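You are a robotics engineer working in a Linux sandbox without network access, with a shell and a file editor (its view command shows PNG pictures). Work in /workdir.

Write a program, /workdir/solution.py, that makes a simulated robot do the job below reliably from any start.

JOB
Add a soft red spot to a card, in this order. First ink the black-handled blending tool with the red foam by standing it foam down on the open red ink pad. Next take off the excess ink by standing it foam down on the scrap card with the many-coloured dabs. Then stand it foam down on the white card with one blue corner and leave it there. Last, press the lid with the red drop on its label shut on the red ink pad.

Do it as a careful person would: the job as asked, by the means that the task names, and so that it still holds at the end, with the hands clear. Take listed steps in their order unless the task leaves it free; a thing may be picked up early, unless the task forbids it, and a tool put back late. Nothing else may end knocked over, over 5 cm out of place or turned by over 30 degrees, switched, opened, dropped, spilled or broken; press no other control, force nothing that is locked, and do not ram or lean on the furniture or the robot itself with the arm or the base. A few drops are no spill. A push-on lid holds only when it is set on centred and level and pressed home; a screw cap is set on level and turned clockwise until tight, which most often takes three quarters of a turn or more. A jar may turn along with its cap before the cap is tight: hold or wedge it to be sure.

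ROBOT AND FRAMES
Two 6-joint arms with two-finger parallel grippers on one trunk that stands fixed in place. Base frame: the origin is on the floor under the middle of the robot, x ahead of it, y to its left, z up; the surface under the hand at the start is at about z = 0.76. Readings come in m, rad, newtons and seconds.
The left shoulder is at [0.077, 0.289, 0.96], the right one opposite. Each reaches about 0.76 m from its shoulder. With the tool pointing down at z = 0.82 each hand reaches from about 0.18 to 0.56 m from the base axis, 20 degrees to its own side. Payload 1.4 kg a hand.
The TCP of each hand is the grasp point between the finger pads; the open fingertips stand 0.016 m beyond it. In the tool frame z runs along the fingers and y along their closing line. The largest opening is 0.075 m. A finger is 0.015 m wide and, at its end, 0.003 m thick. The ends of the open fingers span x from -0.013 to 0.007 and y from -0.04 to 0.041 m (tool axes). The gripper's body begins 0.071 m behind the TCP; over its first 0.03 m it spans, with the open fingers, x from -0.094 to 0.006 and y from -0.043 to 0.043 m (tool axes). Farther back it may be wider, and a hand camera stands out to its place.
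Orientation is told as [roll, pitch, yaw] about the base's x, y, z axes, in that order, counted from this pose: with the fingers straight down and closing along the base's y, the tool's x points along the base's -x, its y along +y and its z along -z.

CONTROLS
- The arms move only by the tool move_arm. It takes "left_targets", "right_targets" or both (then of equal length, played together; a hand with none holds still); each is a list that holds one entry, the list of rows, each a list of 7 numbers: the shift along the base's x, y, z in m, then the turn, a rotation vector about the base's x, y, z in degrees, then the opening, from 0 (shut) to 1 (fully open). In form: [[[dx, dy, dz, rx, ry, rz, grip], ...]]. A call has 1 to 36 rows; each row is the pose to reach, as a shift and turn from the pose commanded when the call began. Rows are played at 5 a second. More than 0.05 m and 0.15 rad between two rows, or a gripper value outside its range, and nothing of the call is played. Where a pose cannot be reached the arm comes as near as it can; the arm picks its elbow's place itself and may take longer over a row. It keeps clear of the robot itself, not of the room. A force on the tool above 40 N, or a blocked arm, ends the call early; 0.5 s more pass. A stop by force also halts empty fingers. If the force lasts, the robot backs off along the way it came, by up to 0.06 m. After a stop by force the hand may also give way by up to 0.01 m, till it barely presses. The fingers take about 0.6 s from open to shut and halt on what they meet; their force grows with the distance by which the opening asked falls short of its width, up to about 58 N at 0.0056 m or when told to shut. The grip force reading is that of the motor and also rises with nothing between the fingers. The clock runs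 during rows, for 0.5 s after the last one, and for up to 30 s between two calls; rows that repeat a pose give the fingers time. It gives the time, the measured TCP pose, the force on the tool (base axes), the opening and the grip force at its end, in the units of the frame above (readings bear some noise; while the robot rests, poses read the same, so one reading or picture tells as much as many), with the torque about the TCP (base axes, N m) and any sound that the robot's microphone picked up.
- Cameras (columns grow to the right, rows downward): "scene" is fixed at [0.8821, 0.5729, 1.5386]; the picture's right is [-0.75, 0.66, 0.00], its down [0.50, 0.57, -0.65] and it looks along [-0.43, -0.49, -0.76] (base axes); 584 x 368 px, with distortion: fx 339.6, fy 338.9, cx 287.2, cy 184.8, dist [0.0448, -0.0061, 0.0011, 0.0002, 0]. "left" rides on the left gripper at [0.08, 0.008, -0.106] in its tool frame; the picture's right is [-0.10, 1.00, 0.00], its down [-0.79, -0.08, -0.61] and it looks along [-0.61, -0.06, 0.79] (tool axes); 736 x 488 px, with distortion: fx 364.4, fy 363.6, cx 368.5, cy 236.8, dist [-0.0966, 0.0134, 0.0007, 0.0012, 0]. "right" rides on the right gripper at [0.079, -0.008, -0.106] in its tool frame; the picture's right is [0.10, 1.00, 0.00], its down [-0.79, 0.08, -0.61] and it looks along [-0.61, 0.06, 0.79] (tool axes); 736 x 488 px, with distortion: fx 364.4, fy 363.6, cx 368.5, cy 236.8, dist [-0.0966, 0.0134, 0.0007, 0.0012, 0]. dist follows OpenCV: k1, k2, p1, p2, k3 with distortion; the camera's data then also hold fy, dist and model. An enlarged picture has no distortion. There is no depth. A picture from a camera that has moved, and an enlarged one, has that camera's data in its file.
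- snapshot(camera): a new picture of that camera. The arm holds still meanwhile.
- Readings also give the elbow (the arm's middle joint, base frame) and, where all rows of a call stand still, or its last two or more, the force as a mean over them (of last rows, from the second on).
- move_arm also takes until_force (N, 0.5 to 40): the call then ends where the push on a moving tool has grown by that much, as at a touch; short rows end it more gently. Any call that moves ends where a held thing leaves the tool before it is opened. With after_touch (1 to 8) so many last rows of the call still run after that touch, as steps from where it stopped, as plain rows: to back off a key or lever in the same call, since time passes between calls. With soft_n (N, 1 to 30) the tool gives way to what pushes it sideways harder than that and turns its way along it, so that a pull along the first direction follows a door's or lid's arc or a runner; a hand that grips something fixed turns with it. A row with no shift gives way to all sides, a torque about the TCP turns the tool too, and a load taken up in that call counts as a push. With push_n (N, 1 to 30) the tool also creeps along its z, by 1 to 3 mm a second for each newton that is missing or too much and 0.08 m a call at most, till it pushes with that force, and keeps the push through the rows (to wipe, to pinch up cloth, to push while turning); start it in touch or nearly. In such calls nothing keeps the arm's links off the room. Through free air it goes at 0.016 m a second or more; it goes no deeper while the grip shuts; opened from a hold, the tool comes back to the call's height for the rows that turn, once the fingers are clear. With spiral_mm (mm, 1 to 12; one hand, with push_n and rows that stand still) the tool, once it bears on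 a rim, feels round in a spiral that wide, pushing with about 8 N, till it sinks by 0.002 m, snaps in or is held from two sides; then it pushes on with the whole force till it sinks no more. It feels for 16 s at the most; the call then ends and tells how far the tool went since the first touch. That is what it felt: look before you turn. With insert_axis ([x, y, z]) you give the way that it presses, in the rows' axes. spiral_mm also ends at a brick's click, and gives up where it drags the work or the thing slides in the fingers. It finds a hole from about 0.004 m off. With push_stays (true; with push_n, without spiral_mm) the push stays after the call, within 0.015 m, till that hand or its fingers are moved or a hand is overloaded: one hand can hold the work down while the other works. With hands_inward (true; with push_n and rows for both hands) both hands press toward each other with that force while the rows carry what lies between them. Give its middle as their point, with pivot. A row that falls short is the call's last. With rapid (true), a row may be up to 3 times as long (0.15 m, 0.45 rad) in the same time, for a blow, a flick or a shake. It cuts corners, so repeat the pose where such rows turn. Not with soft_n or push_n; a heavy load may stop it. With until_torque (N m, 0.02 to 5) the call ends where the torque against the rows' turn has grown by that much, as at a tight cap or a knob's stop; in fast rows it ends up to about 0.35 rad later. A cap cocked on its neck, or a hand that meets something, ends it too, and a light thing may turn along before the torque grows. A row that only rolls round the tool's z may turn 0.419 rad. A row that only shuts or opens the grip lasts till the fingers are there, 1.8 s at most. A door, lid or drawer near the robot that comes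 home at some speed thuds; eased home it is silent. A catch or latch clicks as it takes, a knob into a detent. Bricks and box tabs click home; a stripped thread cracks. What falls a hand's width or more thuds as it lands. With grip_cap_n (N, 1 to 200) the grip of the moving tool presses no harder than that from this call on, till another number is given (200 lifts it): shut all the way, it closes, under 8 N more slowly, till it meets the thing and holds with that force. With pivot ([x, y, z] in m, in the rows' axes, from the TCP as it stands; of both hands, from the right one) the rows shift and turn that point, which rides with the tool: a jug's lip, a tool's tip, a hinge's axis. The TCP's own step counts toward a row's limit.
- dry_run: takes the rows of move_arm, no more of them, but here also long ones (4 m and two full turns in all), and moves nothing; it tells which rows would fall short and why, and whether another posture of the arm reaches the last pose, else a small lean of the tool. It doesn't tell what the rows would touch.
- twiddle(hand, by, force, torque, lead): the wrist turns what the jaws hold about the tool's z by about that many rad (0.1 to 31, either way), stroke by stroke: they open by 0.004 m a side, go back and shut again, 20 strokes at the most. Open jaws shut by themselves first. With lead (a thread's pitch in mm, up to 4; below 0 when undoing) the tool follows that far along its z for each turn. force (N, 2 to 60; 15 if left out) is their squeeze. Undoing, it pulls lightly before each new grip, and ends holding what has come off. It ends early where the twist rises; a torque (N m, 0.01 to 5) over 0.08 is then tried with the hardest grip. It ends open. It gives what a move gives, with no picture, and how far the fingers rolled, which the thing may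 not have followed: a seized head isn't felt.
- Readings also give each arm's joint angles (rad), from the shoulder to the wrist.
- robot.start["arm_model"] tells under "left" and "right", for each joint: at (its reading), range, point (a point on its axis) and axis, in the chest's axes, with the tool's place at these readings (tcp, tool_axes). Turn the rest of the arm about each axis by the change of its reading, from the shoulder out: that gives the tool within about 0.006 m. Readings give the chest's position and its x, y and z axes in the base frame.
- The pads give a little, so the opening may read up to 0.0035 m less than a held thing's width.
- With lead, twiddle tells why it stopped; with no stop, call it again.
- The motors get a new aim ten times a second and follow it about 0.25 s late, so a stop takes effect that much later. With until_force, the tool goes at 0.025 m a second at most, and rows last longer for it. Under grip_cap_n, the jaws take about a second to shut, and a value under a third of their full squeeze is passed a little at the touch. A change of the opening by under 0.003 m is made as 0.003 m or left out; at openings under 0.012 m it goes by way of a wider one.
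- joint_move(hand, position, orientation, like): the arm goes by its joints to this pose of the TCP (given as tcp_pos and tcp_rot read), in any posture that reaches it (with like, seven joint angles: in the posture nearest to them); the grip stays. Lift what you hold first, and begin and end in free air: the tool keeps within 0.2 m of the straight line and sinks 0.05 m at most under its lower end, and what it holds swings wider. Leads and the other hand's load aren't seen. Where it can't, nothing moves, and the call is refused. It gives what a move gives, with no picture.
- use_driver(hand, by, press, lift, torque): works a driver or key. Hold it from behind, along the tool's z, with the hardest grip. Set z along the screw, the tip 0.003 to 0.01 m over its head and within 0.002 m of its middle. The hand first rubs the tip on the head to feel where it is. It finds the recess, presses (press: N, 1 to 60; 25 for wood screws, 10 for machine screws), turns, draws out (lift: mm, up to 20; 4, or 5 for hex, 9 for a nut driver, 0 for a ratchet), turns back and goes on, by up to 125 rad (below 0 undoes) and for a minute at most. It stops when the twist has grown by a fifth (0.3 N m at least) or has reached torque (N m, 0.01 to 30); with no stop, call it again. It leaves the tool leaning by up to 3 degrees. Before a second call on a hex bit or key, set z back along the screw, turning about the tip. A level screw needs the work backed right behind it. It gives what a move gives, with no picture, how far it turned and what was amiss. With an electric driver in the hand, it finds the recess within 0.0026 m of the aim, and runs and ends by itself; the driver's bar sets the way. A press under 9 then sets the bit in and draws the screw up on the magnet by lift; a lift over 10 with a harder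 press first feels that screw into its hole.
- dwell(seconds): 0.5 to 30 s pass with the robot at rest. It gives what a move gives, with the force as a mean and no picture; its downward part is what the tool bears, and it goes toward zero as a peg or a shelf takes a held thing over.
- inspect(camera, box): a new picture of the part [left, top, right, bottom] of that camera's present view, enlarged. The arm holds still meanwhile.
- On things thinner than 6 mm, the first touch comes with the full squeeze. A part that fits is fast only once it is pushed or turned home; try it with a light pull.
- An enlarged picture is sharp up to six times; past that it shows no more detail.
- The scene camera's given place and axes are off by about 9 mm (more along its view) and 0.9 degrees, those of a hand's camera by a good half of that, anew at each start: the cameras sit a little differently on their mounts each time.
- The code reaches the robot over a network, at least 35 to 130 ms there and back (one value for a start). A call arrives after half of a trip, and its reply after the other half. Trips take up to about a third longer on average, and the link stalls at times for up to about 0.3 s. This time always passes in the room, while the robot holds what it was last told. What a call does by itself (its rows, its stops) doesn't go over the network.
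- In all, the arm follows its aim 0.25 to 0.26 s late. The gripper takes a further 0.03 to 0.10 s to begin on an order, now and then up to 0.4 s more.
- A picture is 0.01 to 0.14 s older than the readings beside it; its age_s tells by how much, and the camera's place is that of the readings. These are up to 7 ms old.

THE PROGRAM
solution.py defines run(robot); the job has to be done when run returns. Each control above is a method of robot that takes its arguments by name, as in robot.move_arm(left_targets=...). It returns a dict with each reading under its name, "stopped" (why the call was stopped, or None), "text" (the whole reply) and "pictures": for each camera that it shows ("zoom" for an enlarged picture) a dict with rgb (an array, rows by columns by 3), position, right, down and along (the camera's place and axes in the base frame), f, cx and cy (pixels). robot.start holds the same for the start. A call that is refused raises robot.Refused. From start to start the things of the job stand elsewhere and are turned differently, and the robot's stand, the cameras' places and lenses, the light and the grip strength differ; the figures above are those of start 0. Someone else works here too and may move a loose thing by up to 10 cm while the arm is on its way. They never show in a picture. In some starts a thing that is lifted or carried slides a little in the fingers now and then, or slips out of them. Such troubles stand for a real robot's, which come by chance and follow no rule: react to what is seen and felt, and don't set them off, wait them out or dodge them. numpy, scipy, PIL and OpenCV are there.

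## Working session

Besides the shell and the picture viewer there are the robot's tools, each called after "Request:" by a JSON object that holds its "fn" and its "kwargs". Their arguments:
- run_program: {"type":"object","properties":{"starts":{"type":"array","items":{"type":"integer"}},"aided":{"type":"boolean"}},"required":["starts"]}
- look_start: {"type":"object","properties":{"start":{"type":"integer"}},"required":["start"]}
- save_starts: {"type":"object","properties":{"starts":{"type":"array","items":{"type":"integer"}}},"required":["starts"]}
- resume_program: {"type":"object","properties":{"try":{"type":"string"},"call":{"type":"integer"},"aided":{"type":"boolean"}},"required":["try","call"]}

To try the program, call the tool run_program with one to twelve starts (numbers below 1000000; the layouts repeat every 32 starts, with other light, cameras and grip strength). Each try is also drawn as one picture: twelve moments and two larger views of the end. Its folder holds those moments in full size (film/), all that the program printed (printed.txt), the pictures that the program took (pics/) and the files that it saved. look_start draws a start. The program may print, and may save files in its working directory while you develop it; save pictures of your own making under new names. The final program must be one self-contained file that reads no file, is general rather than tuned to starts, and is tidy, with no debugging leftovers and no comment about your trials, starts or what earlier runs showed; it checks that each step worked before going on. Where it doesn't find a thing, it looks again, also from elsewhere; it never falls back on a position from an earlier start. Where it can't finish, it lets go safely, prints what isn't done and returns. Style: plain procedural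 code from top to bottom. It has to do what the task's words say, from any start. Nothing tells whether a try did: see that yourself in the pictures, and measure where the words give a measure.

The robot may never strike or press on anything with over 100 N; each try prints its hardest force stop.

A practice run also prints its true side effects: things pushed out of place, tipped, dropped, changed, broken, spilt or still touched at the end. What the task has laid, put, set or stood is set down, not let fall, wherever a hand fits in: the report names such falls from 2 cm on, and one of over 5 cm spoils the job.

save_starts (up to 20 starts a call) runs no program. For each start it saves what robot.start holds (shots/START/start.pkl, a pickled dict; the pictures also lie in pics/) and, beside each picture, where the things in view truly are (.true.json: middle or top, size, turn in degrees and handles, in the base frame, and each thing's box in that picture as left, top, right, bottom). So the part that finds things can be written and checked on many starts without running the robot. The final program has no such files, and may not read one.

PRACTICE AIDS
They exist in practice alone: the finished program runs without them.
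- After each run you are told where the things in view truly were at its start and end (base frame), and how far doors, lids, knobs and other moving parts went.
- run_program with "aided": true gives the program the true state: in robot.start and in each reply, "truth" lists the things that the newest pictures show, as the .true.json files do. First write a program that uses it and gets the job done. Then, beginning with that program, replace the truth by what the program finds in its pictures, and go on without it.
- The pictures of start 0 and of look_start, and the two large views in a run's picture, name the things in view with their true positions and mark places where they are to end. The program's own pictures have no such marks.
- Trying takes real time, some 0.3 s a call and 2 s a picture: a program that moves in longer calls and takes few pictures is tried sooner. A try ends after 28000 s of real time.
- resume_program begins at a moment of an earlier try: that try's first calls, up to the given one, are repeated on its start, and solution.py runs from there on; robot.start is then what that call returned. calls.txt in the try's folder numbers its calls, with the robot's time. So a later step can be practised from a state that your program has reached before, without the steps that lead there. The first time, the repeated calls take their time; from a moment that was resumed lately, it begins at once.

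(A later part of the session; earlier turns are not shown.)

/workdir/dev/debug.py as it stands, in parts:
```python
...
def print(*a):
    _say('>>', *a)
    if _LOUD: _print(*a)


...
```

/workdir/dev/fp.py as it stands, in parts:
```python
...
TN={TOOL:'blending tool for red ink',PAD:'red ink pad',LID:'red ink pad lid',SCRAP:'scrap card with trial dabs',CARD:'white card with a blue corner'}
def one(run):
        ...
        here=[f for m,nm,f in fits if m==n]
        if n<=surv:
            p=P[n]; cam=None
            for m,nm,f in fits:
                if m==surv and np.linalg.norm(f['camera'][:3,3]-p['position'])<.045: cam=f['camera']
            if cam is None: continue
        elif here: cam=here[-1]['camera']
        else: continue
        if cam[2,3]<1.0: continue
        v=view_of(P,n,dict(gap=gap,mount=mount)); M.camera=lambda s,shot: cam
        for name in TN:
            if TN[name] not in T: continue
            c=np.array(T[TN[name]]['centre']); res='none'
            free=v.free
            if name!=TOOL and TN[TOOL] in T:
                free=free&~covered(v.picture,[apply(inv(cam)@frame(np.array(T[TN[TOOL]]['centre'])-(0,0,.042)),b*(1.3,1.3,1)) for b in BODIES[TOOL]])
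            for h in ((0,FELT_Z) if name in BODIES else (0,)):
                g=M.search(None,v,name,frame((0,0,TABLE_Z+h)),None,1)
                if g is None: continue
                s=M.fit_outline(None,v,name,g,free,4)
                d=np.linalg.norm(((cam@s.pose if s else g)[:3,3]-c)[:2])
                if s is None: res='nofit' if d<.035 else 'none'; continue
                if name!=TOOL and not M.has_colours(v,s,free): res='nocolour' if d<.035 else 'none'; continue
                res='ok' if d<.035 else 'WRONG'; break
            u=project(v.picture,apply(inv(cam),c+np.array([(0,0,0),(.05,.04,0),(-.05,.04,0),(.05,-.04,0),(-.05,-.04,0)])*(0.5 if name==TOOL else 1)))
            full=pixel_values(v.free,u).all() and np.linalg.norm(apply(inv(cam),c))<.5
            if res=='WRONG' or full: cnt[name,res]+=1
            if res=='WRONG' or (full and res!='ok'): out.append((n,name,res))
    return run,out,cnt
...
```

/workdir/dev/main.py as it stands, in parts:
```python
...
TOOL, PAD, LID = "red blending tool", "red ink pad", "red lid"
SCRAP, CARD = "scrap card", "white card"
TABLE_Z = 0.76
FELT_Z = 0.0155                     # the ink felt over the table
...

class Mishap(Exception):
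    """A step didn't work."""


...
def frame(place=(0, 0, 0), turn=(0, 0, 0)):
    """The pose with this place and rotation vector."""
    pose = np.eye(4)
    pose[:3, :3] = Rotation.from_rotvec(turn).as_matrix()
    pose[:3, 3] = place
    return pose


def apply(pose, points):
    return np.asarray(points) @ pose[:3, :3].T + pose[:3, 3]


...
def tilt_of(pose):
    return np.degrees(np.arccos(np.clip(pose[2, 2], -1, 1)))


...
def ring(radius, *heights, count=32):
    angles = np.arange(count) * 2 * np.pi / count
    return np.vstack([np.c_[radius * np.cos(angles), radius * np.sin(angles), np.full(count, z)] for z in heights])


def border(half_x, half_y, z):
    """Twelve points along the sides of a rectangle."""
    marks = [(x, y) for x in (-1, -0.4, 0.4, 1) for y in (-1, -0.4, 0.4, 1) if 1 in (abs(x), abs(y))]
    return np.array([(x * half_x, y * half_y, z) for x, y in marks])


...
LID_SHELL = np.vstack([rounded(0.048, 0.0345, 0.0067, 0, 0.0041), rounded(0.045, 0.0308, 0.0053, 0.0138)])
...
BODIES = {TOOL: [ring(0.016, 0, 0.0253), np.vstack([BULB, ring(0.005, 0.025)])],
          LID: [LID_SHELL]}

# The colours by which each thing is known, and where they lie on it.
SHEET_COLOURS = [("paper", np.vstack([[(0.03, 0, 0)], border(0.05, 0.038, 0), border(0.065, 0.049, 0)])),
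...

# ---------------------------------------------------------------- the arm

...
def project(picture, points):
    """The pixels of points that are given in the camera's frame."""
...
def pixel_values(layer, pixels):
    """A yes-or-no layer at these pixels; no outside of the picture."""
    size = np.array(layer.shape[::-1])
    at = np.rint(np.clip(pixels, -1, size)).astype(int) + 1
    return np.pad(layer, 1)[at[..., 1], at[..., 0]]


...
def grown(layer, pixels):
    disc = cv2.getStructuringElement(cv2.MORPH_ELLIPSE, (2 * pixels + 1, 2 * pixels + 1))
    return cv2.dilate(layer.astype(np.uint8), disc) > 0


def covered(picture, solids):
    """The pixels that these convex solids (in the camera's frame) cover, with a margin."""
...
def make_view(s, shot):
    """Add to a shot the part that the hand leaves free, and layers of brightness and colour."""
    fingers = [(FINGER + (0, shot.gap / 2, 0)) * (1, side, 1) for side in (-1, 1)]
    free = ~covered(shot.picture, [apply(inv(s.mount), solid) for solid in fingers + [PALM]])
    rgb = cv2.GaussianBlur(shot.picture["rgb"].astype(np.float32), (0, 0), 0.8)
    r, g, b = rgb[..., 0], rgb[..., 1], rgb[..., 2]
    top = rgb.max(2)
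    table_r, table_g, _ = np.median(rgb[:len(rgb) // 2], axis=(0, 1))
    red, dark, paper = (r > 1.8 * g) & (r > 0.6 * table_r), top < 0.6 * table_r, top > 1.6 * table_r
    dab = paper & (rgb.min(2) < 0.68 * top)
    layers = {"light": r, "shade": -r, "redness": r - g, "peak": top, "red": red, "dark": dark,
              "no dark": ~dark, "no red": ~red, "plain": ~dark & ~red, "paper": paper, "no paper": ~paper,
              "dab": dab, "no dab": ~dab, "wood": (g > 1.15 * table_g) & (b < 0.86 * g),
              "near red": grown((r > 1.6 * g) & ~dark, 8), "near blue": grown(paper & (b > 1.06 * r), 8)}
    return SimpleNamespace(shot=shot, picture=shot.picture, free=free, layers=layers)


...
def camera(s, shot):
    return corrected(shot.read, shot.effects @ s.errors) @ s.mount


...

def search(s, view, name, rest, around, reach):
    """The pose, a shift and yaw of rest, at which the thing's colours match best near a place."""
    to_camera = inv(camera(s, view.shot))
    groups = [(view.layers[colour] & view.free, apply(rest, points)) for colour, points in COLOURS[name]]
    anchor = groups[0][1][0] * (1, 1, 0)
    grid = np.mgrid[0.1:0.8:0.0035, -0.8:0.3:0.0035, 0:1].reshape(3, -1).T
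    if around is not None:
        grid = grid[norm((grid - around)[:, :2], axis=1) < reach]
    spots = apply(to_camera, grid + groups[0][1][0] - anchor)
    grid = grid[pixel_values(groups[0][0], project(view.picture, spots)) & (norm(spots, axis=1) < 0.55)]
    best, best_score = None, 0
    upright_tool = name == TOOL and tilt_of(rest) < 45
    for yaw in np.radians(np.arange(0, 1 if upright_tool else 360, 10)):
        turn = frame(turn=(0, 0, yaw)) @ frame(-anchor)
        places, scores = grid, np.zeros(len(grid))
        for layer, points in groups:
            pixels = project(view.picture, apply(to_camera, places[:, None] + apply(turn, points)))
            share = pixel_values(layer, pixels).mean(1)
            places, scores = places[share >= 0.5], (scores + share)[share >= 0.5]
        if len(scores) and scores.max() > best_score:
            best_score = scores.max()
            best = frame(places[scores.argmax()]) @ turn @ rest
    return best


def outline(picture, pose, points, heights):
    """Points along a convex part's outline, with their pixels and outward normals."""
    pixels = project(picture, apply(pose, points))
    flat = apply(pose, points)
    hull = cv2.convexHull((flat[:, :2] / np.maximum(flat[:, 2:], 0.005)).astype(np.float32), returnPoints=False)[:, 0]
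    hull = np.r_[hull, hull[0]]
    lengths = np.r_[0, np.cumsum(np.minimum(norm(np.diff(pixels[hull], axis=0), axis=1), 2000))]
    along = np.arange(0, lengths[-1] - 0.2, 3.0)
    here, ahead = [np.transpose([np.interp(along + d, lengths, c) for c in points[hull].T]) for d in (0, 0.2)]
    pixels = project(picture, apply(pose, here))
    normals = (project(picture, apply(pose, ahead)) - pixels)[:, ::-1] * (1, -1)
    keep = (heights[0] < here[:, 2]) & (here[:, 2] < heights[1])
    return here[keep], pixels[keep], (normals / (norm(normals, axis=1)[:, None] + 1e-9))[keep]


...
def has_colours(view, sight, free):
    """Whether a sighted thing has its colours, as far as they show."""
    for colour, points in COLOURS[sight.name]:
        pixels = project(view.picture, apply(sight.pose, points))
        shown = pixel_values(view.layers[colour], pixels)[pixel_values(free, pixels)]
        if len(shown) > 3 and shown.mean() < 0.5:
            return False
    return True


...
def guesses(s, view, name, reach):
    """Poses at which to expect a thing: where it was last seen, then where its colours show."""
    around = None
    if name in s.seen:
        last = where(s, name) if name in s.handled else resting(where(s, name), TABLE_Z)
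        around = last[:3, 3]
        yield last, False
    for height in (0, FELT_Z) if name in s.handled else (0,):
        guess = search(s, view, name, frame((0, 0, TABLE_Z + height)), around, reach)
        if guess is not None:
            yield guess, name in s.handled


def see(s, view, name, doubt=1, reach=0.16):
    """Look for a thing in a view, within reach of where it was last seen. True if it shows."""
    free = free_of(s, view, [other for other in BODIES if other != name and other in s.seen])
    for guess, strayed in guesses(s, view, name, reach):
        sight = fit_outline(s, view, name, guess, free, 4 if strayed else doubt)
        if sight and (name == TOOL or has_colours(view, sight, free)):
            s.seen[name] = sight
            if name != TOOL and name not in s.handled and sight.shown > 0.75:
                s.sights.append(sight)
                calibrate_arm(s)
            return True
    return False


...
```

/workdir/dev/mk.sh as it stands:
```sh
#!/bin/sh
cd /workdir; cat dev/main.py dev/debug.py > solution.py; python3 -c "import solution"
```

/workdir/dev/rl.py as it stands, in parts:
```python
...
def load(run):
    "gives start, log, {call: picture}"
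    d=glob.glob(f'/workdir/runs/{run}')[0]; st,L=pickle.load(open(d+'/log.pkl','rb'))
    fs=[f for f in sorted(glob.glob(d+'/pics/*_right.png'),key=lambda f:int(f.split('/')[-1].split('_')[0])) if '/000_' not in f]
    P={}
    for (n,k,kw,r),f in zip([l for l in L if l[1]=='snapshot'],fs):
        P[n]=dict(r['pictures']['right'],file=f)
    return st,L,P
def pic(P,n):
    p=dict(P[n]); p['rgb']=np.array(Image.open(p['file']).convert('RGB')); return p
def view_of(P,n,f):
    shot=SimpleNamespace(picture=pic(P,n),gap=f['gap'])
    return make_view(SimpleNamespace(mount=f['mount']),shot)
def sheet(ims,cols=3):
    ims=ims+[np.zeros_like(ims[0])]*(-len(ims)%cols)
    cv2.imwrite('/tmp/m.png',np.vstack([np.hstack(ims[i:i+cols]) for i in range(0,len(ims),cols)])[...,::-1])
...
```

View /tmp/m.png

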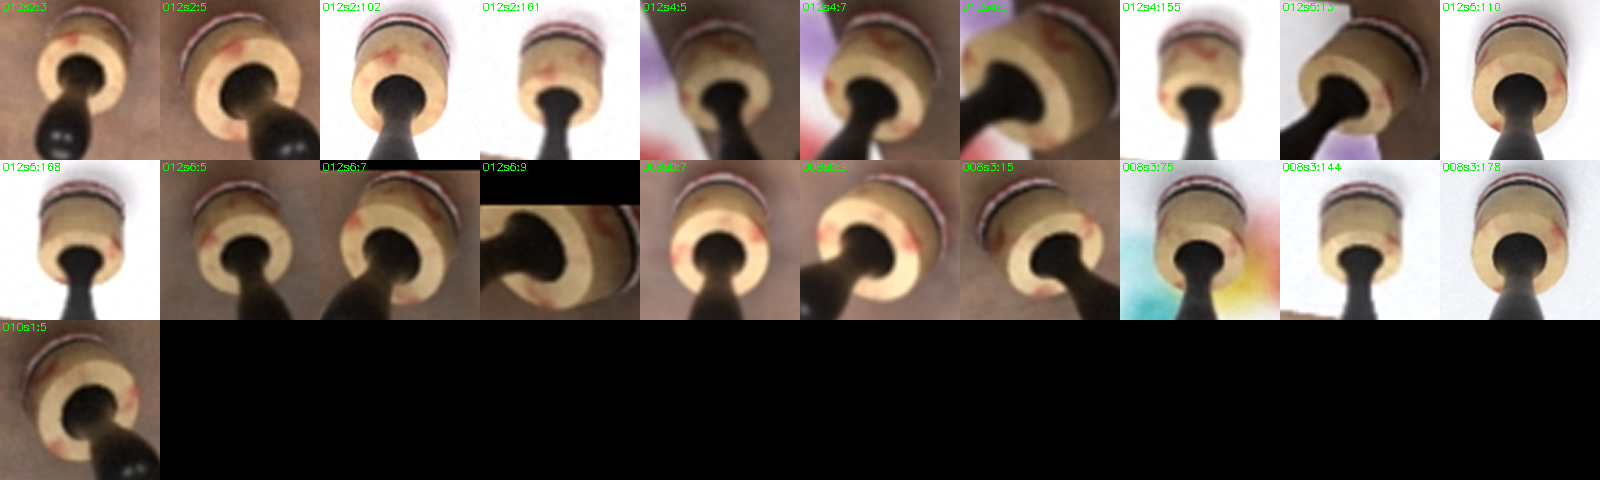

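```bash
cd /workdir; cat > /tmp/rect.py <<'EOF'
import sys,os; sys.path.insert(0,'/workdir/dev')
from rl import *
ims=[]
g=np.mgrid[-60:60,-80:80]; pts=np.stack([g[1]/1000,g[0]/1000,0*g[0]],-1)
for name in (SCRAP,CARD):
  for run in ['012_start2','012_start4','012_start5','012_start6','008_start0','008_start3','010_start1']:
    st,L,P=load(run); fits=[(m,f) for m,k,nm,f in L if k=='fit' and nm==name and f['pose'] is not None]
    surv=[m for m,k,nm,f in L if k=='fit'][0]; best=None
    for m,f in fits:
        if m>surv: break
        n=min([k for k in P if k<=surv],key=lambda k:np.linalg.norm(f['camera'][:3,3]-P[k]['position']))
        p=pic(P,n); u=project(p,apply(f['pose'],pts)).astype(np.float32); im=cv2.remap(p['rgb'],u[...,0],u[...,1],cv2.INTER_LINEAR)
        if best is None or im.mean()>best.mean(): best=im
    im=best.astype(float)
    at=lambda x,y: im[y+58:y+63,x+78:x+83].mean((0,1)).round()
    print(run,name,at(-20,0),*( [at(50,-36),at(42,-30),at(35,0),at(46,28)] if name==SCRAP else [at(65,-49),at(60,-44)]))
    ims.append(cv2.resize(best,None,fx=1.6,fy=1.6))
sheet(ims,7)
EOF
python3 /tmp/rect.py
```

```text
012_start2 scrap card [255. 255. 255.] [123. 230. 236.] [157. 241. 238.] [255. 250. 139.] [252. 116. 120.]
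012_start4 scrap card [246. 245. 245.] [ 93. 185. 187.] [123. 199. 188.] [238. 208.  98.] [73. 53. 52.]
012_start5 scrap card [252. 251. 255.] [ 95. 190. 195.] [125. 204. 197.] [240. 207.  98.] [208.  90.  93.]
012_start6 scrap card [236. 234. 235.] [ 89. 178. 180.] [117. 192. 182.] [225. 196.  92.] [201.  89.  90.]
008_start0 scrap card [255. 255. 255.] [125. 236. 244.] [158. 246. 244.] [255. 248. 141.] [251. 117. 124.]
008_start3 scrap card [255. 255. 255.] [115. 227. 233.] [149. 238. 234.] [254. 244. 139.] [243. 117. 121.]
010_start1 scrap card [247. 248. 252.] [ 91. 186. 190.] [119. 198. 191.] [234. 204.  98.] [209.  91.  95.]
012_start2 white card [255. 255. 255.] [236. 238. 254.] [253. 254. 254.]
012_start4 white card [254. 254. 254.] [202. 210. 241.] [230. 236. 252.]
012_start5 white card [255. 255. 254.] [222. 230. 251.] [250. 254. 255.]
012_start6 white card [252. 250. 251.] [197. 207. 240.] [221. 228. 247.]
008_start0 white card [255. 255. 255.] [244. 246. 254.] [255. 255. 255.]
008_start3 white card [254. 254. 254.] [240. 247. 254.] [254. 255. 255.]
010_start1 white card [255. 255. 255.] [201. 213. 250.] [230. 238. 254.]
```

View /tmp/m.png

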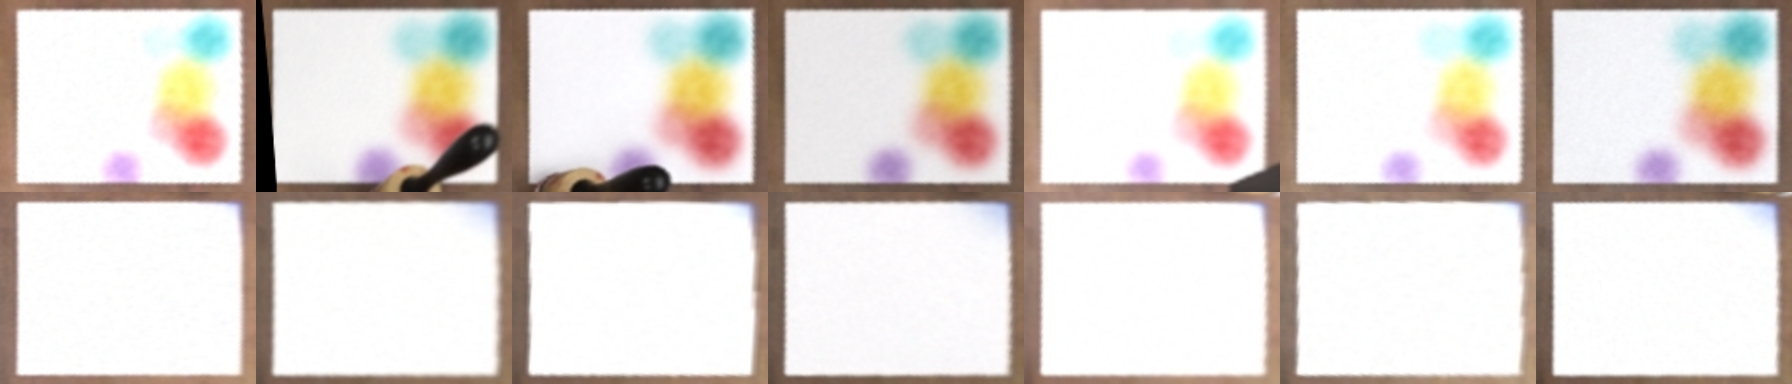

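```bash
cd /workdir; python3 - <<'EOF'
p='/workdir/dev/main.py'; t=open(p).read()
old=t[t.index('# The colours by which'):t.index('class Mishap')]
new='''# The colours by which each thing is known, and where they lie on it. The faint ones may be lost
# in glare or shade, so they only decide between things that are otherwise alike.
FAINT = ("near red", "near blue")
TEAL_DAB = ring(0.005, 0, count=4) + (0.05, -0.037, 0)
SHEET_COLOURS = [("paper", np.vstack([[(-0.03, 0, 0)], border(0.05, 0.038, 0), border(0.065, 0.049, 0)])),
                 ("no paper", np.vstack([border(0.076, 0.06, 0), border(0.088, 0.072, 0)]))]
COLOURS = {
    TOOL: [("dark", np.array([(0, 0, z) for z in (0.064, 0.071, 0.056, 0.048, 0.04, 0.028)])),
           ("wood", ring(0.012, 0.0253, count=12)), ("no dark", ring(0.016, 0.066, count=12)),
           ("near red", ring(0.012, 0.002, count=6))],
    PAD: [("red", np.vstack([[(0.026, 0, FELT_Z)], border(0.034, 0.021, FELT_Z)])),
          ("dark", border(0.043, 0.03, 0.007))],
    LID: [("red", np.vstack([[(0, 0, 0)], ring(0.007, 0, count=6)]) + (0.024, 0, 0.014)),
          ("plain", border(0.036, 0.022, 0.014)), ("no red", border(0.013, 0.014, 0.014) - (0.015, 0, 0)),
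          ("dark", border(0.044, 0.03, 0.012))],
    SCRAP: SHEET_COLOURS + [("teal", TEAL_DAB)],
    CARD: SHEET_COLOURS + [("no teal", TEAL_DAB), ("no teal", -TEAL_DAB),
                           ("near blue", np.array([(0.065, -0.049, 0)]))],
}


'''
t=t.replace(old,new)
old=t[t.index("    table_r, table_g, _ = np.median"):t.index("    return SimpleNamespace(shot=shot, picture=shot.picture")]
new='''    table_r, table_g, _ = np.median(rgb[free & (r > 1.08 * g) & (r < 1.7 * g) & (g > b)], axis=0)
    red, dark = (r > 1.8 * g) & (r > 0.6 * table_r), top < 0.6 * table_r
    paper, teal = top > min(1.6 * table_r, 225), (r < 0.75 * g) & (g > table_r) & (b < 1.25 * g)
    layers = {"light": r, "shade": -r, "redness": r - g, "peak": top, "red": red, "no red": ~red,
              "dark": dark, "no dark": ~dark, "plain": ~dark & ~red, "paper": paper, "no paper": ~paper,
              "teal": teal, "no teal": ~teal, "wood": (g > 1.15 * table_g) & (b < 0.86 * g),
              "near red": grown((r > 1.6 * g) & ~dark, 8), "near blue": grown(paper & (b > 1.06 * r), 8)}
'''
t=t.replace(old,new)
old=t[t.index("def search("):t.index("def outline(")]
new='''def search(s, view, name, rest, around, reach):
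    """The pose, a shift and yaw of rest, at which the thing's colours match best near a place."""
    to_camera = inv(camera(s, view.shot))
    groups = [(view.layers[colour] & view.free, apply(rest, points), 0 if colour in FAINT else 0.5)
              for colour, points in COLOURS[name]]
    anchor = groups[0][1][0] * (1, 1, 0)
    grid = np.mgrid[0.1:0.8:0.0035, -0.8:0.16:0.0035, 0:1].reshape(3, -1).T
    if around is not None:
        grid = grid[norm((grid - around)[:, :2], axis=1) < reach]
    spots = apply(to_camera, grid + groups[0][1][0] - anchor)
    grid = grid[pixel_values(groups[0][0], project(view.picture, spots)) & (norm(spots, axis=1) < 0.55)]
    best, best_score = None, 0
    upright_tool = name == TOOL and tilt_of(rest) < 45
    for yaw in np.radians(np.arange(0, 1 if upright_tool else 360, 10)):
        turn = frame(turn=(0, 0, yaw)) @ frame(-anchor)
        places, scores = grid, np.zeros(len(grid))
        for layer, points, least in groups:
            pixels = project(view.picture, apply(to_camera, places[:, None] + apply(turn, points)))
            share = pixel_values(layer, pixels).mean(1)
            places, scores = places[share >= least], (scores + (share if least else share / 4))[share >= least]
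        if len(scores) and scores.max() > best_score:
            best_score = scores.max()
            best = frame(places[scores.argmax()]) @ turn @ rest
    return best


'''
t=t.replace(old,new)
t=t.replace("        if len(shown) > 3 and shown.mean() < 0.5:","        if colour not in FAINT and len(shown) > 3 and shown.mean() < 0.5:")
t=t.replace("if sight and (name == TOOL or has_colours(view, sight, free)):","if sight and has_colours(view, sight, free):")
open(p,'w').write(t)
t=open('/workdir/dev/fp.py').read()
t=t.replace("if name!=TOOL and not M.has_colours","if not M.has_colours").replace("d<.035","d<(.06 if n<=surv else .03)").replace("if cam[2,3]<1.0: continue","if cam[2,3]<0.97 or gap<.04 or here and here[-1]['held']: continue")
open('/workdir/dev/fp.py','w').write(t)
EOF
cat > dev/hc.py <<'EOF'
"has_colours on all logged fits"
import sys,os; sys.path.insert(0,'/workdir/dev')
from rl import *
def one(run):
    st,L,P=load(run); fits=[(m,nm,f) for m,k,nm,f in L if k=='fit' and f['pose'] is not None]; surv=fits[0][0]; out=[]; tool=None; n=0
    for m,nm,f in fits:
        if nm==TOOL: tool=f
        if m<=surv or f['held']==nm: continue
        v=view_of(P,m,f); free=v.free
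        if nm!=TOOL and tool: free=free&~covered(v.picture,[apply(inv(f['camera'])@tool['camera']@tool['pose'],b) for b in BODIES[TOOL]])
        if f['held']==LID: free=free&~covered(v.picture,[apply(inv(f['mount'])@f['grasp'],LID_SHELL)])
        n+=1
        for colour,points in COLOURS[nm]:
            u=project(v.picture,apply(f['pose'],points)); sh=pixel_values(v.layers[colour],u)[pixel_values(free,u)]
            if colour not in FAINT and len(sh)>3 and sh.mean()<0.62: out.append((m,nm[-4:],colour,round(float(sh.mean()),2)))
    return run,n,out
from multiprocessing import Pool
for r in Pool(2).imap(one,[os.path.basename(d) for a in sys.argv[1:] for d in sorted(glob.glob('/workdir/runs/'+a))]): print(*r)
EOF
export OMP_NUM_THREADS=1; time python3 dev/fp.py '012*' '010*' '008*'; python3 dev/hc.py '012*' '008*' '011*'
```

```text
012_start2 [(105, 'red blending tool', 'none'), (143, 'red ink pad', 'none'), (143, 'scrap card', 'WRONG'), (143, 'white card', 'nofit'), (158, 'red ink pad', 'none'), (158, 'scrap card', 'WRONG'), (158, 'white card', 'nofit'), (161, 'red blending tool', 'none'), (162, 'red blending tool', 'none')]
012_start4 [(152, 'red ink pad', 'none'), (152, 'scrap card', 'WRONG'), (155, 'red blending tool', 'none'), (156, 'red blending tool', 'none')]
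012_start5 [(5, 'red blending tool', 'none'), (115, 'red blending tool', 'none'), (165, 'red ink pad', 'none'), (168, 'red blending tool', 'none'), (169, 'red blending tool', 'none')]
010_start1 [(12, 'red blending tool', 'none')]
010_start2 [(56, 'red ink pad', 'none')]
010_start3 [(3, 'red blending tool', 'none'), (5, 'red blending tool', 'none'), (5, 'white card', 'WRONG')]
008_start0 [(3, 'red blending tool', 'none'), (5, 'red blending tool', 'none'), (7, 'white card', 'WRONG'), (115, 'red blending tool', 'none'), (142, 'red blending tool', 'none')]
008_start3 [(3, 'red blending tool', 'none'), (5, 'red blending tool', 'none'), (5, 'white card', 'WRONG'), (72, 'red blending tool', 'none'), (75, 'red blending tool', 'none'), (141, 'red blending tool', 'none'), (144, 'red blending tool', 'none'), (181, 'red blending tool', 'none'), (183, 'red blending tool', 'none'), (193, 'red blending tool', 'none'), (195, 'red blending tool', 'none'), (198, 'red blending tool', 'none'), (200, 'red blending tool', 'none'), (239, 'red blending tool', 'none'), (239, 'red ink pad', 'none'), (239, 'white card', 'nofit')]
[(('red blending tool', 'none'), 29), (('red blending tool', 'ok'), 19), (('red ink pad', 'none'), 6), (('red ink pad', 'ok'), 32), (('red lid', 'ok'), 32), (('scrap card', 'WRONG'), 3), (('scrap card', 'ok'), 24), (('white card', 'WRONG'), 3), (('white card', 'nofit'), 3), (('white card', 'ok'), 36)]Traceback (most recent call last):
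  File "<stdin>", line 26, in <module>
ValueError: substring not found

real	0m26.393s
user	0m45.420s
sys	0m0.259s
multiprocessing.pool.RemoteTraceback: 
"""
Traceback (most recent call last):
  File "/workdir/dev/hc.py", line 15, in one
    if colour not in FAINT and len(sh)>3 and sh.mean()<0.62: out.append((m,nm[-4:],colour,round(float(sh.mean()),2)))
                     ^^^^^
NameError: name 'FAINT' is not defined
"""

The above exception was the direct cause of the following exception:

Traceback (most recent call last):
  File "/workdir/dev/hc.py", line 18, in <module>
    for r in Pool(2).imap(one,[os.path.basename(d) for a in sys.argv[1:] for d in sorted(glob.glob('/workdir/runs/'+a))]): print(*r)
             ~~~~~~~~~~~~^^^^^^^^^^^^^^^^^^^^^^^^^^^^^^^^^^^^^^^^^^^^^^^^^^^^^^^^^^^^^^^^^^^^^^^^^^^^^^^^^^^^^^^^^^^^^^^^
NameError: name 'FAINT' is not defined
```

```bash
cd /workdir; grep -n "table_r" dev/main.py; grep -n "SimpleNamespace(shot=shot" dev/main.py; grep -n "class Mishap\|# The colours by\|^def search\|^def outline" dev/main.py
```

```text
334:    table_r, table_g, _ = np.median(rgb[:len(rgb) // 2], axis=(0, 1))
335:    red, dark, paper = (r > 1.8 * g) & (r > 0.6 * table_r), top < 0.6 * table_r, top > 1.6 * table_r
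341:    return SimpleNamespace(shot=shot, picture=shot.picture, free=free, layers=layers)
39:class Mishap(Exception):
140:# The colours by which each thing is known, and where they lie on it.
400:def search(s, view, name, rest, around, reach):
425:def outline(picture, pose, points, heights):
```

```bash
cd /workdir; cat > dev/ed.py <<'EOF'
"helpers to edit main.py"
P='/workdir/dev/main.py'; T=[open(P).read()]
def between(a,b,new):
    t=T[0]; i=t.index(a); j=t.index(b,i) if b else len(t); T[0]=t[:i]+new+t[j:]
def rep(a,b):
    assert T[0].count(a)==1,(T[0].count(a),a); T[0]=T[0].replace(a,b)
def save(): open(P,'w').write(T[0])
EOF
PYTHONPATH=dev python3 - <<'EOF'
from ed import *
between('# The colours by which','# ---------------------------------------------------------------- the arm','''# The colours by which each thing is known, and where they lie on it. The faint ones may be lost
# in glare or shade, so they only decide between things that are otherwise alike.
FAINT = ("near red", "near blue")
TEAL_DAB = ring(0.005, 0, count=4) + (0.05, -0.037, 0)
SHEET_COLOURS = [("paper", np.vstack([[(-0.03, 0, 0)], border(0.05, 0.038, 0), border(0.065, 0.049, 0)])),
                 ("no paper", np.vstack([border(0.076, 0.06, 0), border(0.088, 0.072, 0)]))]
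COLOURS = {
    TOOL: [("dark", np.array([(0, 0, z) for z in (0.064, 0.071, 0.056, 0.048, 0.04, 0.028)])),
           ("wood", ring(0.012, 0.0253, count=12)), ("no dark", ring(0.016, 0.066, count=12)),
           ("near red", ring(0.012, 0.002, count=6))],
    PAD: [("red", np.vstack([[(0.026, 0, FELT_Z)], border(0.034, 0.021, FELT_Z)])),
          ("dark", border(0.043, 0.03, 0.007))],
    LID: [("red", np.vstack([[(0, 0, 0)], ring(0.007, 0, count=6)]) + (0.024, 0, 0.014)),
          ("plain", border(0.036, 0.022, 0.014)), ("no red", border(0.013, 0.014, 0.014) - (0.015, 0, 0)),
          ("dark", border(0.044, 0.03, 0.012))],
    SCRAP: SHEET_COLOURS + [("teal", TEAL_DAB)],
    CARD: SHEET_COLOURS + [("no teal", TEAL_DAB), ("no teal", -TEAL_DAB),
                           ("near blue", np.array([(0.065, -0.049, 0)]))],
}


''')
between("    table_r, table_g, _ = np.median","    return SimpleNamespace(shot=shot, picture=shot.picture",'''    table_r, table_g, _ = np.median(rgb[free & (r > 1.08 * g) & (r < 1.7 * g) & (g > b)], axis=0)
    red, dark = (r > 1.8 * g) & (r > 0.6 * table_r), top < 0.6 * table_r
    paper, teal = top > min(1.6 * table_r, 225), (r < 0.75 * g) & (g > table_r) & (b < 1.25 * g)
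    layers = {"light": r, "shade": -r, "redness": r - g, "peak": top, "red": red, "no red": ~red,
              "dark": dark, "no dark": ~dark, "plain": ~dark & ~red, "paper": paper, "no paper": ~paper,
              "teal": teal, "no teal": ~teal, "wood": (g > 1.15 * table_g) & (b < 0.86 * g),
              "near red": grown((r > 1.6 * g) & ~dark, 8), "near blue": grown(paper & (b > 1.06 * r), 8)}
''')
between("def search(","def outline(",'''def search(s, view, name, rest, around, reach):
    """The pose, a shift and yaw of rest, at which the thing's colours match best near a place."""
    to_camera = inv(camera(s, view.shot))
    groups = [(view.layers[colour] & view.free, apply(rest, points), 0 if colour in FAINT else 0.5)
              for colour, points in COLOURS[name]]
    anchor = groups[0][1][0] * (1, 1, 0)
    grid = np.mgrid[0.1:0.8:0.0035, -0.8:0.16:0.0035, 0:1].reshape(3, -1).T
    if around is not None:
        grid = grid[norm((grid - around)[:, :2], axis=1) < reach]
    spots = apply(to_camera, grid + groups[0][1][0] - anchor)
    grid = grid[pixel_values(groups[0][0], project(view.picture, spots)) & (norm(spots, axis=1) < 0.55)]
    best, best_score = None, 0
    upright_tool = name == TOOL and tilt_of(rest) < 45
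    for yaw in np.radians(np.arange(0, 1 if upright_tool else 360, 10)):
        turn = frame(turn=(0, 0, yaw)) @ frame(-anchor)
        places, scores = grid, np.zeros(len(grid))
        for layer, points, least in groups:
            pixels = project(view.picture, apply(to_camera, places[:, None] + apply(turn, points)))
            share = pixel_values(layer, pixels).mean(1)
            places, scores = places[share >= least], (scores + (share if least else share / 4))[share >= least]
        if len(scores) and scores.max() > best_score:
            best_score = scores.max()
            best = frame(places[scores.argmax()]) @ turn @ rest
    return best


''')
rep("        if len(shown) > 3 and shown.mean() < 0.5:","        if colour not in FAINT and len(shown) > 3 and shown.mean() < 0.5:")
rep("if sight and (name == TOOL or has_colours(view, sight, free)):","if sight and has_colours(view, sight, free):")
save()
t=open('/workdir/dev/fp.py').read()
t=t.replace("if name!=TOOL and not M.has_colours","if not M.has_colours").replace("d<.035","d<(.06 if n<=surv else .03)").replace("if cam[2,3]<1.0: continue","if cam[2,3]<0.97 or gap<.04 or here and here[-1]['held']: continue")
t=t.replace("out.append((n,name,res))","out.append('%d %s %s'%(n,name[-6:],res))").replace("            if TN[name] not in T: continue\n","            if TN[name] not in T or name==PAD and TN[LID] in T and np.hypot(*np.subtract(T[TN[LID]]['centre'],T[TN[PAD]]['centre'])[:2])<.03: continue\n")
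open('/workdir/dev/fp.py','w').write(t)
EOF
export OMP_NUM_THREADS=1; time python3 dev/fp.py '012*' '010*' '008*'; python3 dev/hc.py '012*' '008*' '011*'
```

```text
012_start2 ['161 g tool none', '162 g tool none']
[(('red blending tool', 'none'), 2), (('red blending tool', 'ok'), 62), (('red ink pad', 'ok'), 33), (('red lid', 'ok'), 51), (('scrap card', 'ok'), 25), (('white card', 'ok'), 42)]
012_start2 27 [(24, 'tool', 'no dark', 0.58), (47, 'tool', 'no dark', 0.5), (52, 'tool', 'wood', 0.5), (52, 'tool', 'no dark', 0.56), (85, 'tool', 'wood', 0.25)]
012_start4 27 [(23, 'tool', 'wood', 0.33), (23, 'tool', 'no dark', 0.5), (52, 'tool', 'wood', 0.42), (52, 'tool', 'no dark', 0.45), (83, 'tool', 'wood', 0.42), (83, 'tool', 'no dark', 0.5)]
012_start5 32 [(27, 'tool', 'wood', 0.42), (52, 'tool', 'no dark', 0.42), (93, 'tool', 'wood', 0.17), (93, 'tool', 'no dark', 0.6)]
012_start6 5 [(23, 'tool', 'wood', 0.58)]
008_start0 34 [(16, 'tool', 'no dark', 0.58), (19, 'tool', 'no dark', 0.58), (41, 'tool', 'no dark', 0.58), (44, 'tool', 'wood', 0.25), (44, 'tool', 'no dark', 0.33), (72, 'tool', 'wood', 0.33), (166, ' pad', 'dark', 0.6)]
008_start3 47 [(15, ' pad', 'dark', 0.58), (48, 'tool', 'no dark', 0.5), (50, 'tool', 'no dark', 0.42), (92, 'tool', 'wood', 0.17), (119, 'tool', 'wood', 0.17), (119, 'tool', 'no dark', 0.58), (161, 'tool', 'wood', 0.33), (161, 'tool', 'no dark', 0.36)]
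011_start1 39 [(32, ' lid', 'plain', 0.58), (39, ' pad', 'dark', 0.55), (75, ' pad', 'dark', 0.5), (111, ' pad', 'dark', 0.58), (146, ' pad', 'dark', 0.55), (180, ' pad', 'dark', 0.55), (213, ' pad', 'dark', 0.58)]
011_start2 31 []
011_start4 31 []
real	0m31.791s
user	0m54.644s
sys	0m0.240s
```

```bash
cd /workdir; PYTHONPATH=dev python3 - <<'EOF'
from ed import *
rep("len(shown) > 3 and shown.mean() < 0.5:","len(shown) > 3 and shown.mean() < 0.25:")
rep("if sight and has_colours(view, sight, free):","if sight and (name == TOOL or has_colours(view, sight, free)):")
save()
EOF
cat > /tmp/a.py <<'EOF'
import sys; sys.path.insert(0,'/workdir/dev')
from rl import *
for run,n in (('012_start2',161),('012_start2',102),('012_start4',155)):
    st,L,P=load(run); f=[f for m,k,nm,f in L if m==n and k=='fit' and nm==TOOL][0]; v=view_of(P,n,f)
    rgb=cv2.GaussianBlur(v.picture['rgb'],(0,0),.8); r,g,b=rgb.transpose(2,0,1).astype(float)
    print(np.median(rgb[v.free & (r > 1.08 * g) & (r < 1.7 * g) & (g > b)], axis=0), (f['camera']@f['pose'])[:3,3])
    for c,pts in COLOURS[TOOL][:3]:
        u=project(v.picture,apply(f['pose'],pts)); print(c,pixel_values(v.layers[c],u).mean(),pixel_values(v.free,u).mean(),[tuple(rgb[int(y),int(x)].tolist()) for x,y in u[::2]])
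EOF
python3 /tmp/a.py
```

```text
[143. 108.  87.] [ 0.6 -0.2  0.8]
dark 1.0 1.0 [(38, 35, 35), (56, 53, 54), (60, 55, 59)]
wood 0.8333333333333334 1.0 [(49, 44, 46), (239, 197, 154), (237, 198, 153), (211, 149, 117), (245, 204, 159), (248, 221, 182)]
no dark 0.8333333333333334 1.0 [(82, 76, 76), (171, 129, 105), (171, 131, 110), (60, 56, 59), (174, 135, 105), (175, 139, 113)]
[157. 117.  94.] [ 0.6 -0.2  0.8]
dark 1.0 1.0 [(37, 33, 34), (55, 51, 53), (78, 69, 67)]
wood 0.9166666666666666 1.0 [(80, 72, 69), (249, 203, 153), (231, 190, 145), (221, 174, 133), (254, 207, 161), (254, 221, 168)]
no dark 0.9166666666666666 1.0 [(133, 111, 98), (254, 253, 254), (255, 254, 255), (83, 74, 72), (255, 255, 255), (221, 205, 197)]
[134. 105.  84.] [ 0.6 -0.2  0.8]
dark 1.0 1.0 [(34, 33, 33), (48, 48, 48), (53, 51, 52)]
wood 0.8333333333333334 1.0 [(71, 64, 59), (213, 172, 140), (221, 189, 143), (205, 174, 130), (239, 206, 158), (240, 202, 160)]
no dark 0.8333333333333334 1.0 [(76, 70, 65), (157, 125, 101), (156, 125, 102), (56, 55, 56), (160, 129, 108), (161, 129, 104)]
```

```bash
cd /workdir; PYTHONPATH=dev python3 - <<'EOF'
from ed import *
rep('"""The pose, a shift and yaw of rest, at which the thing\'s colours match best near a place."""','"""The few poses, shifts and yaws of rest, at which the thing\'s colours match best near a place."""')
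between("    best, best_score = None, 0\n    upright_tool","def outline(",'''    found = []
    for yaw in np.radians(np.arange(0, 1 if name == TOOL and tilt_of(rest) < 45 else 360, 10)):
        turn = frame(turn=(0, 0, yaw)) @ frame(-anchor)
        places, scores = grid, np.zeros(len(grid))
        for layer, points, least in groups:
            pixels = project(view.picture, apply(to_camera, places[:, None] + apply(turn, points)))
            share = pixel_values(layer, pixels).mean(1)
            places, scores = places[share >= least], (scores + (share if least else share / 4))[share >= least]
        found += [(score, place, turn) for score, place in zip(scores, places)]
    poses = []
    for _, place, turn in sorted(found, key=lambda entry: -entry[0]):
        pose = frame(place) @ turn @ rest
        if len(poses) < 3 and all(norm(pose[:3, 3] - better[:3, 3]) > 0.03 for better in poses):
            poses.append(pose)
    return poses


''')
rep('''        guess = search(s, view, name, frame((0, 0, TABLE_Z + height)), around, reach)
        if guess is not None:
            yield guess, name in s.handled
''','''        for guess in search(s, view, name, frame((0, 0, TABLE_Z + height)), around, reach):
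            yield guess, name in s.handled
''')
save()
t=open('/workdir/dev/fp.py').read()
t=t.replace("""            for h in ((0,FELT_Z) if name in BODIES else (0,)):
                g=M.search(None,v,name,frame((0,0,TABLE_Z+h)),None,1)
                if g is None: continue
""","""            for g in (g for h in ((0,FELT_Z) if name in BODIES else (0,)) for g in M.search(None,v,name,frame((0,0,TABLE_Z+h)),None,1)):
""").replace("if not M.has_colours","if name!=TOOL and not M.has_colours")
open('/workdir/dev/fp.py','w').write(t)
EOF
export OMP_NUM_THREADS=1; time python3 dev/fp.py '012*' '010*' '008*' '011*'; sh dev/mk.sh
```

```text
011_start2 ['45 nk pad nofit', '45 e card none', '53 nk pad nofit']
[(('red blending tool', 'ok'), 80), (('red ink pad', 'nofit'), 2), (('red ink pad', 'ok'), 41), (('red lid', 'ok'), 94), (('scrap card', 'ok'), 31), (('white card', 'none'), 1), (('white card', 'ok'), 78)]
real	0m55.853s
user	1m44.575s
sys	0m0.303s
```

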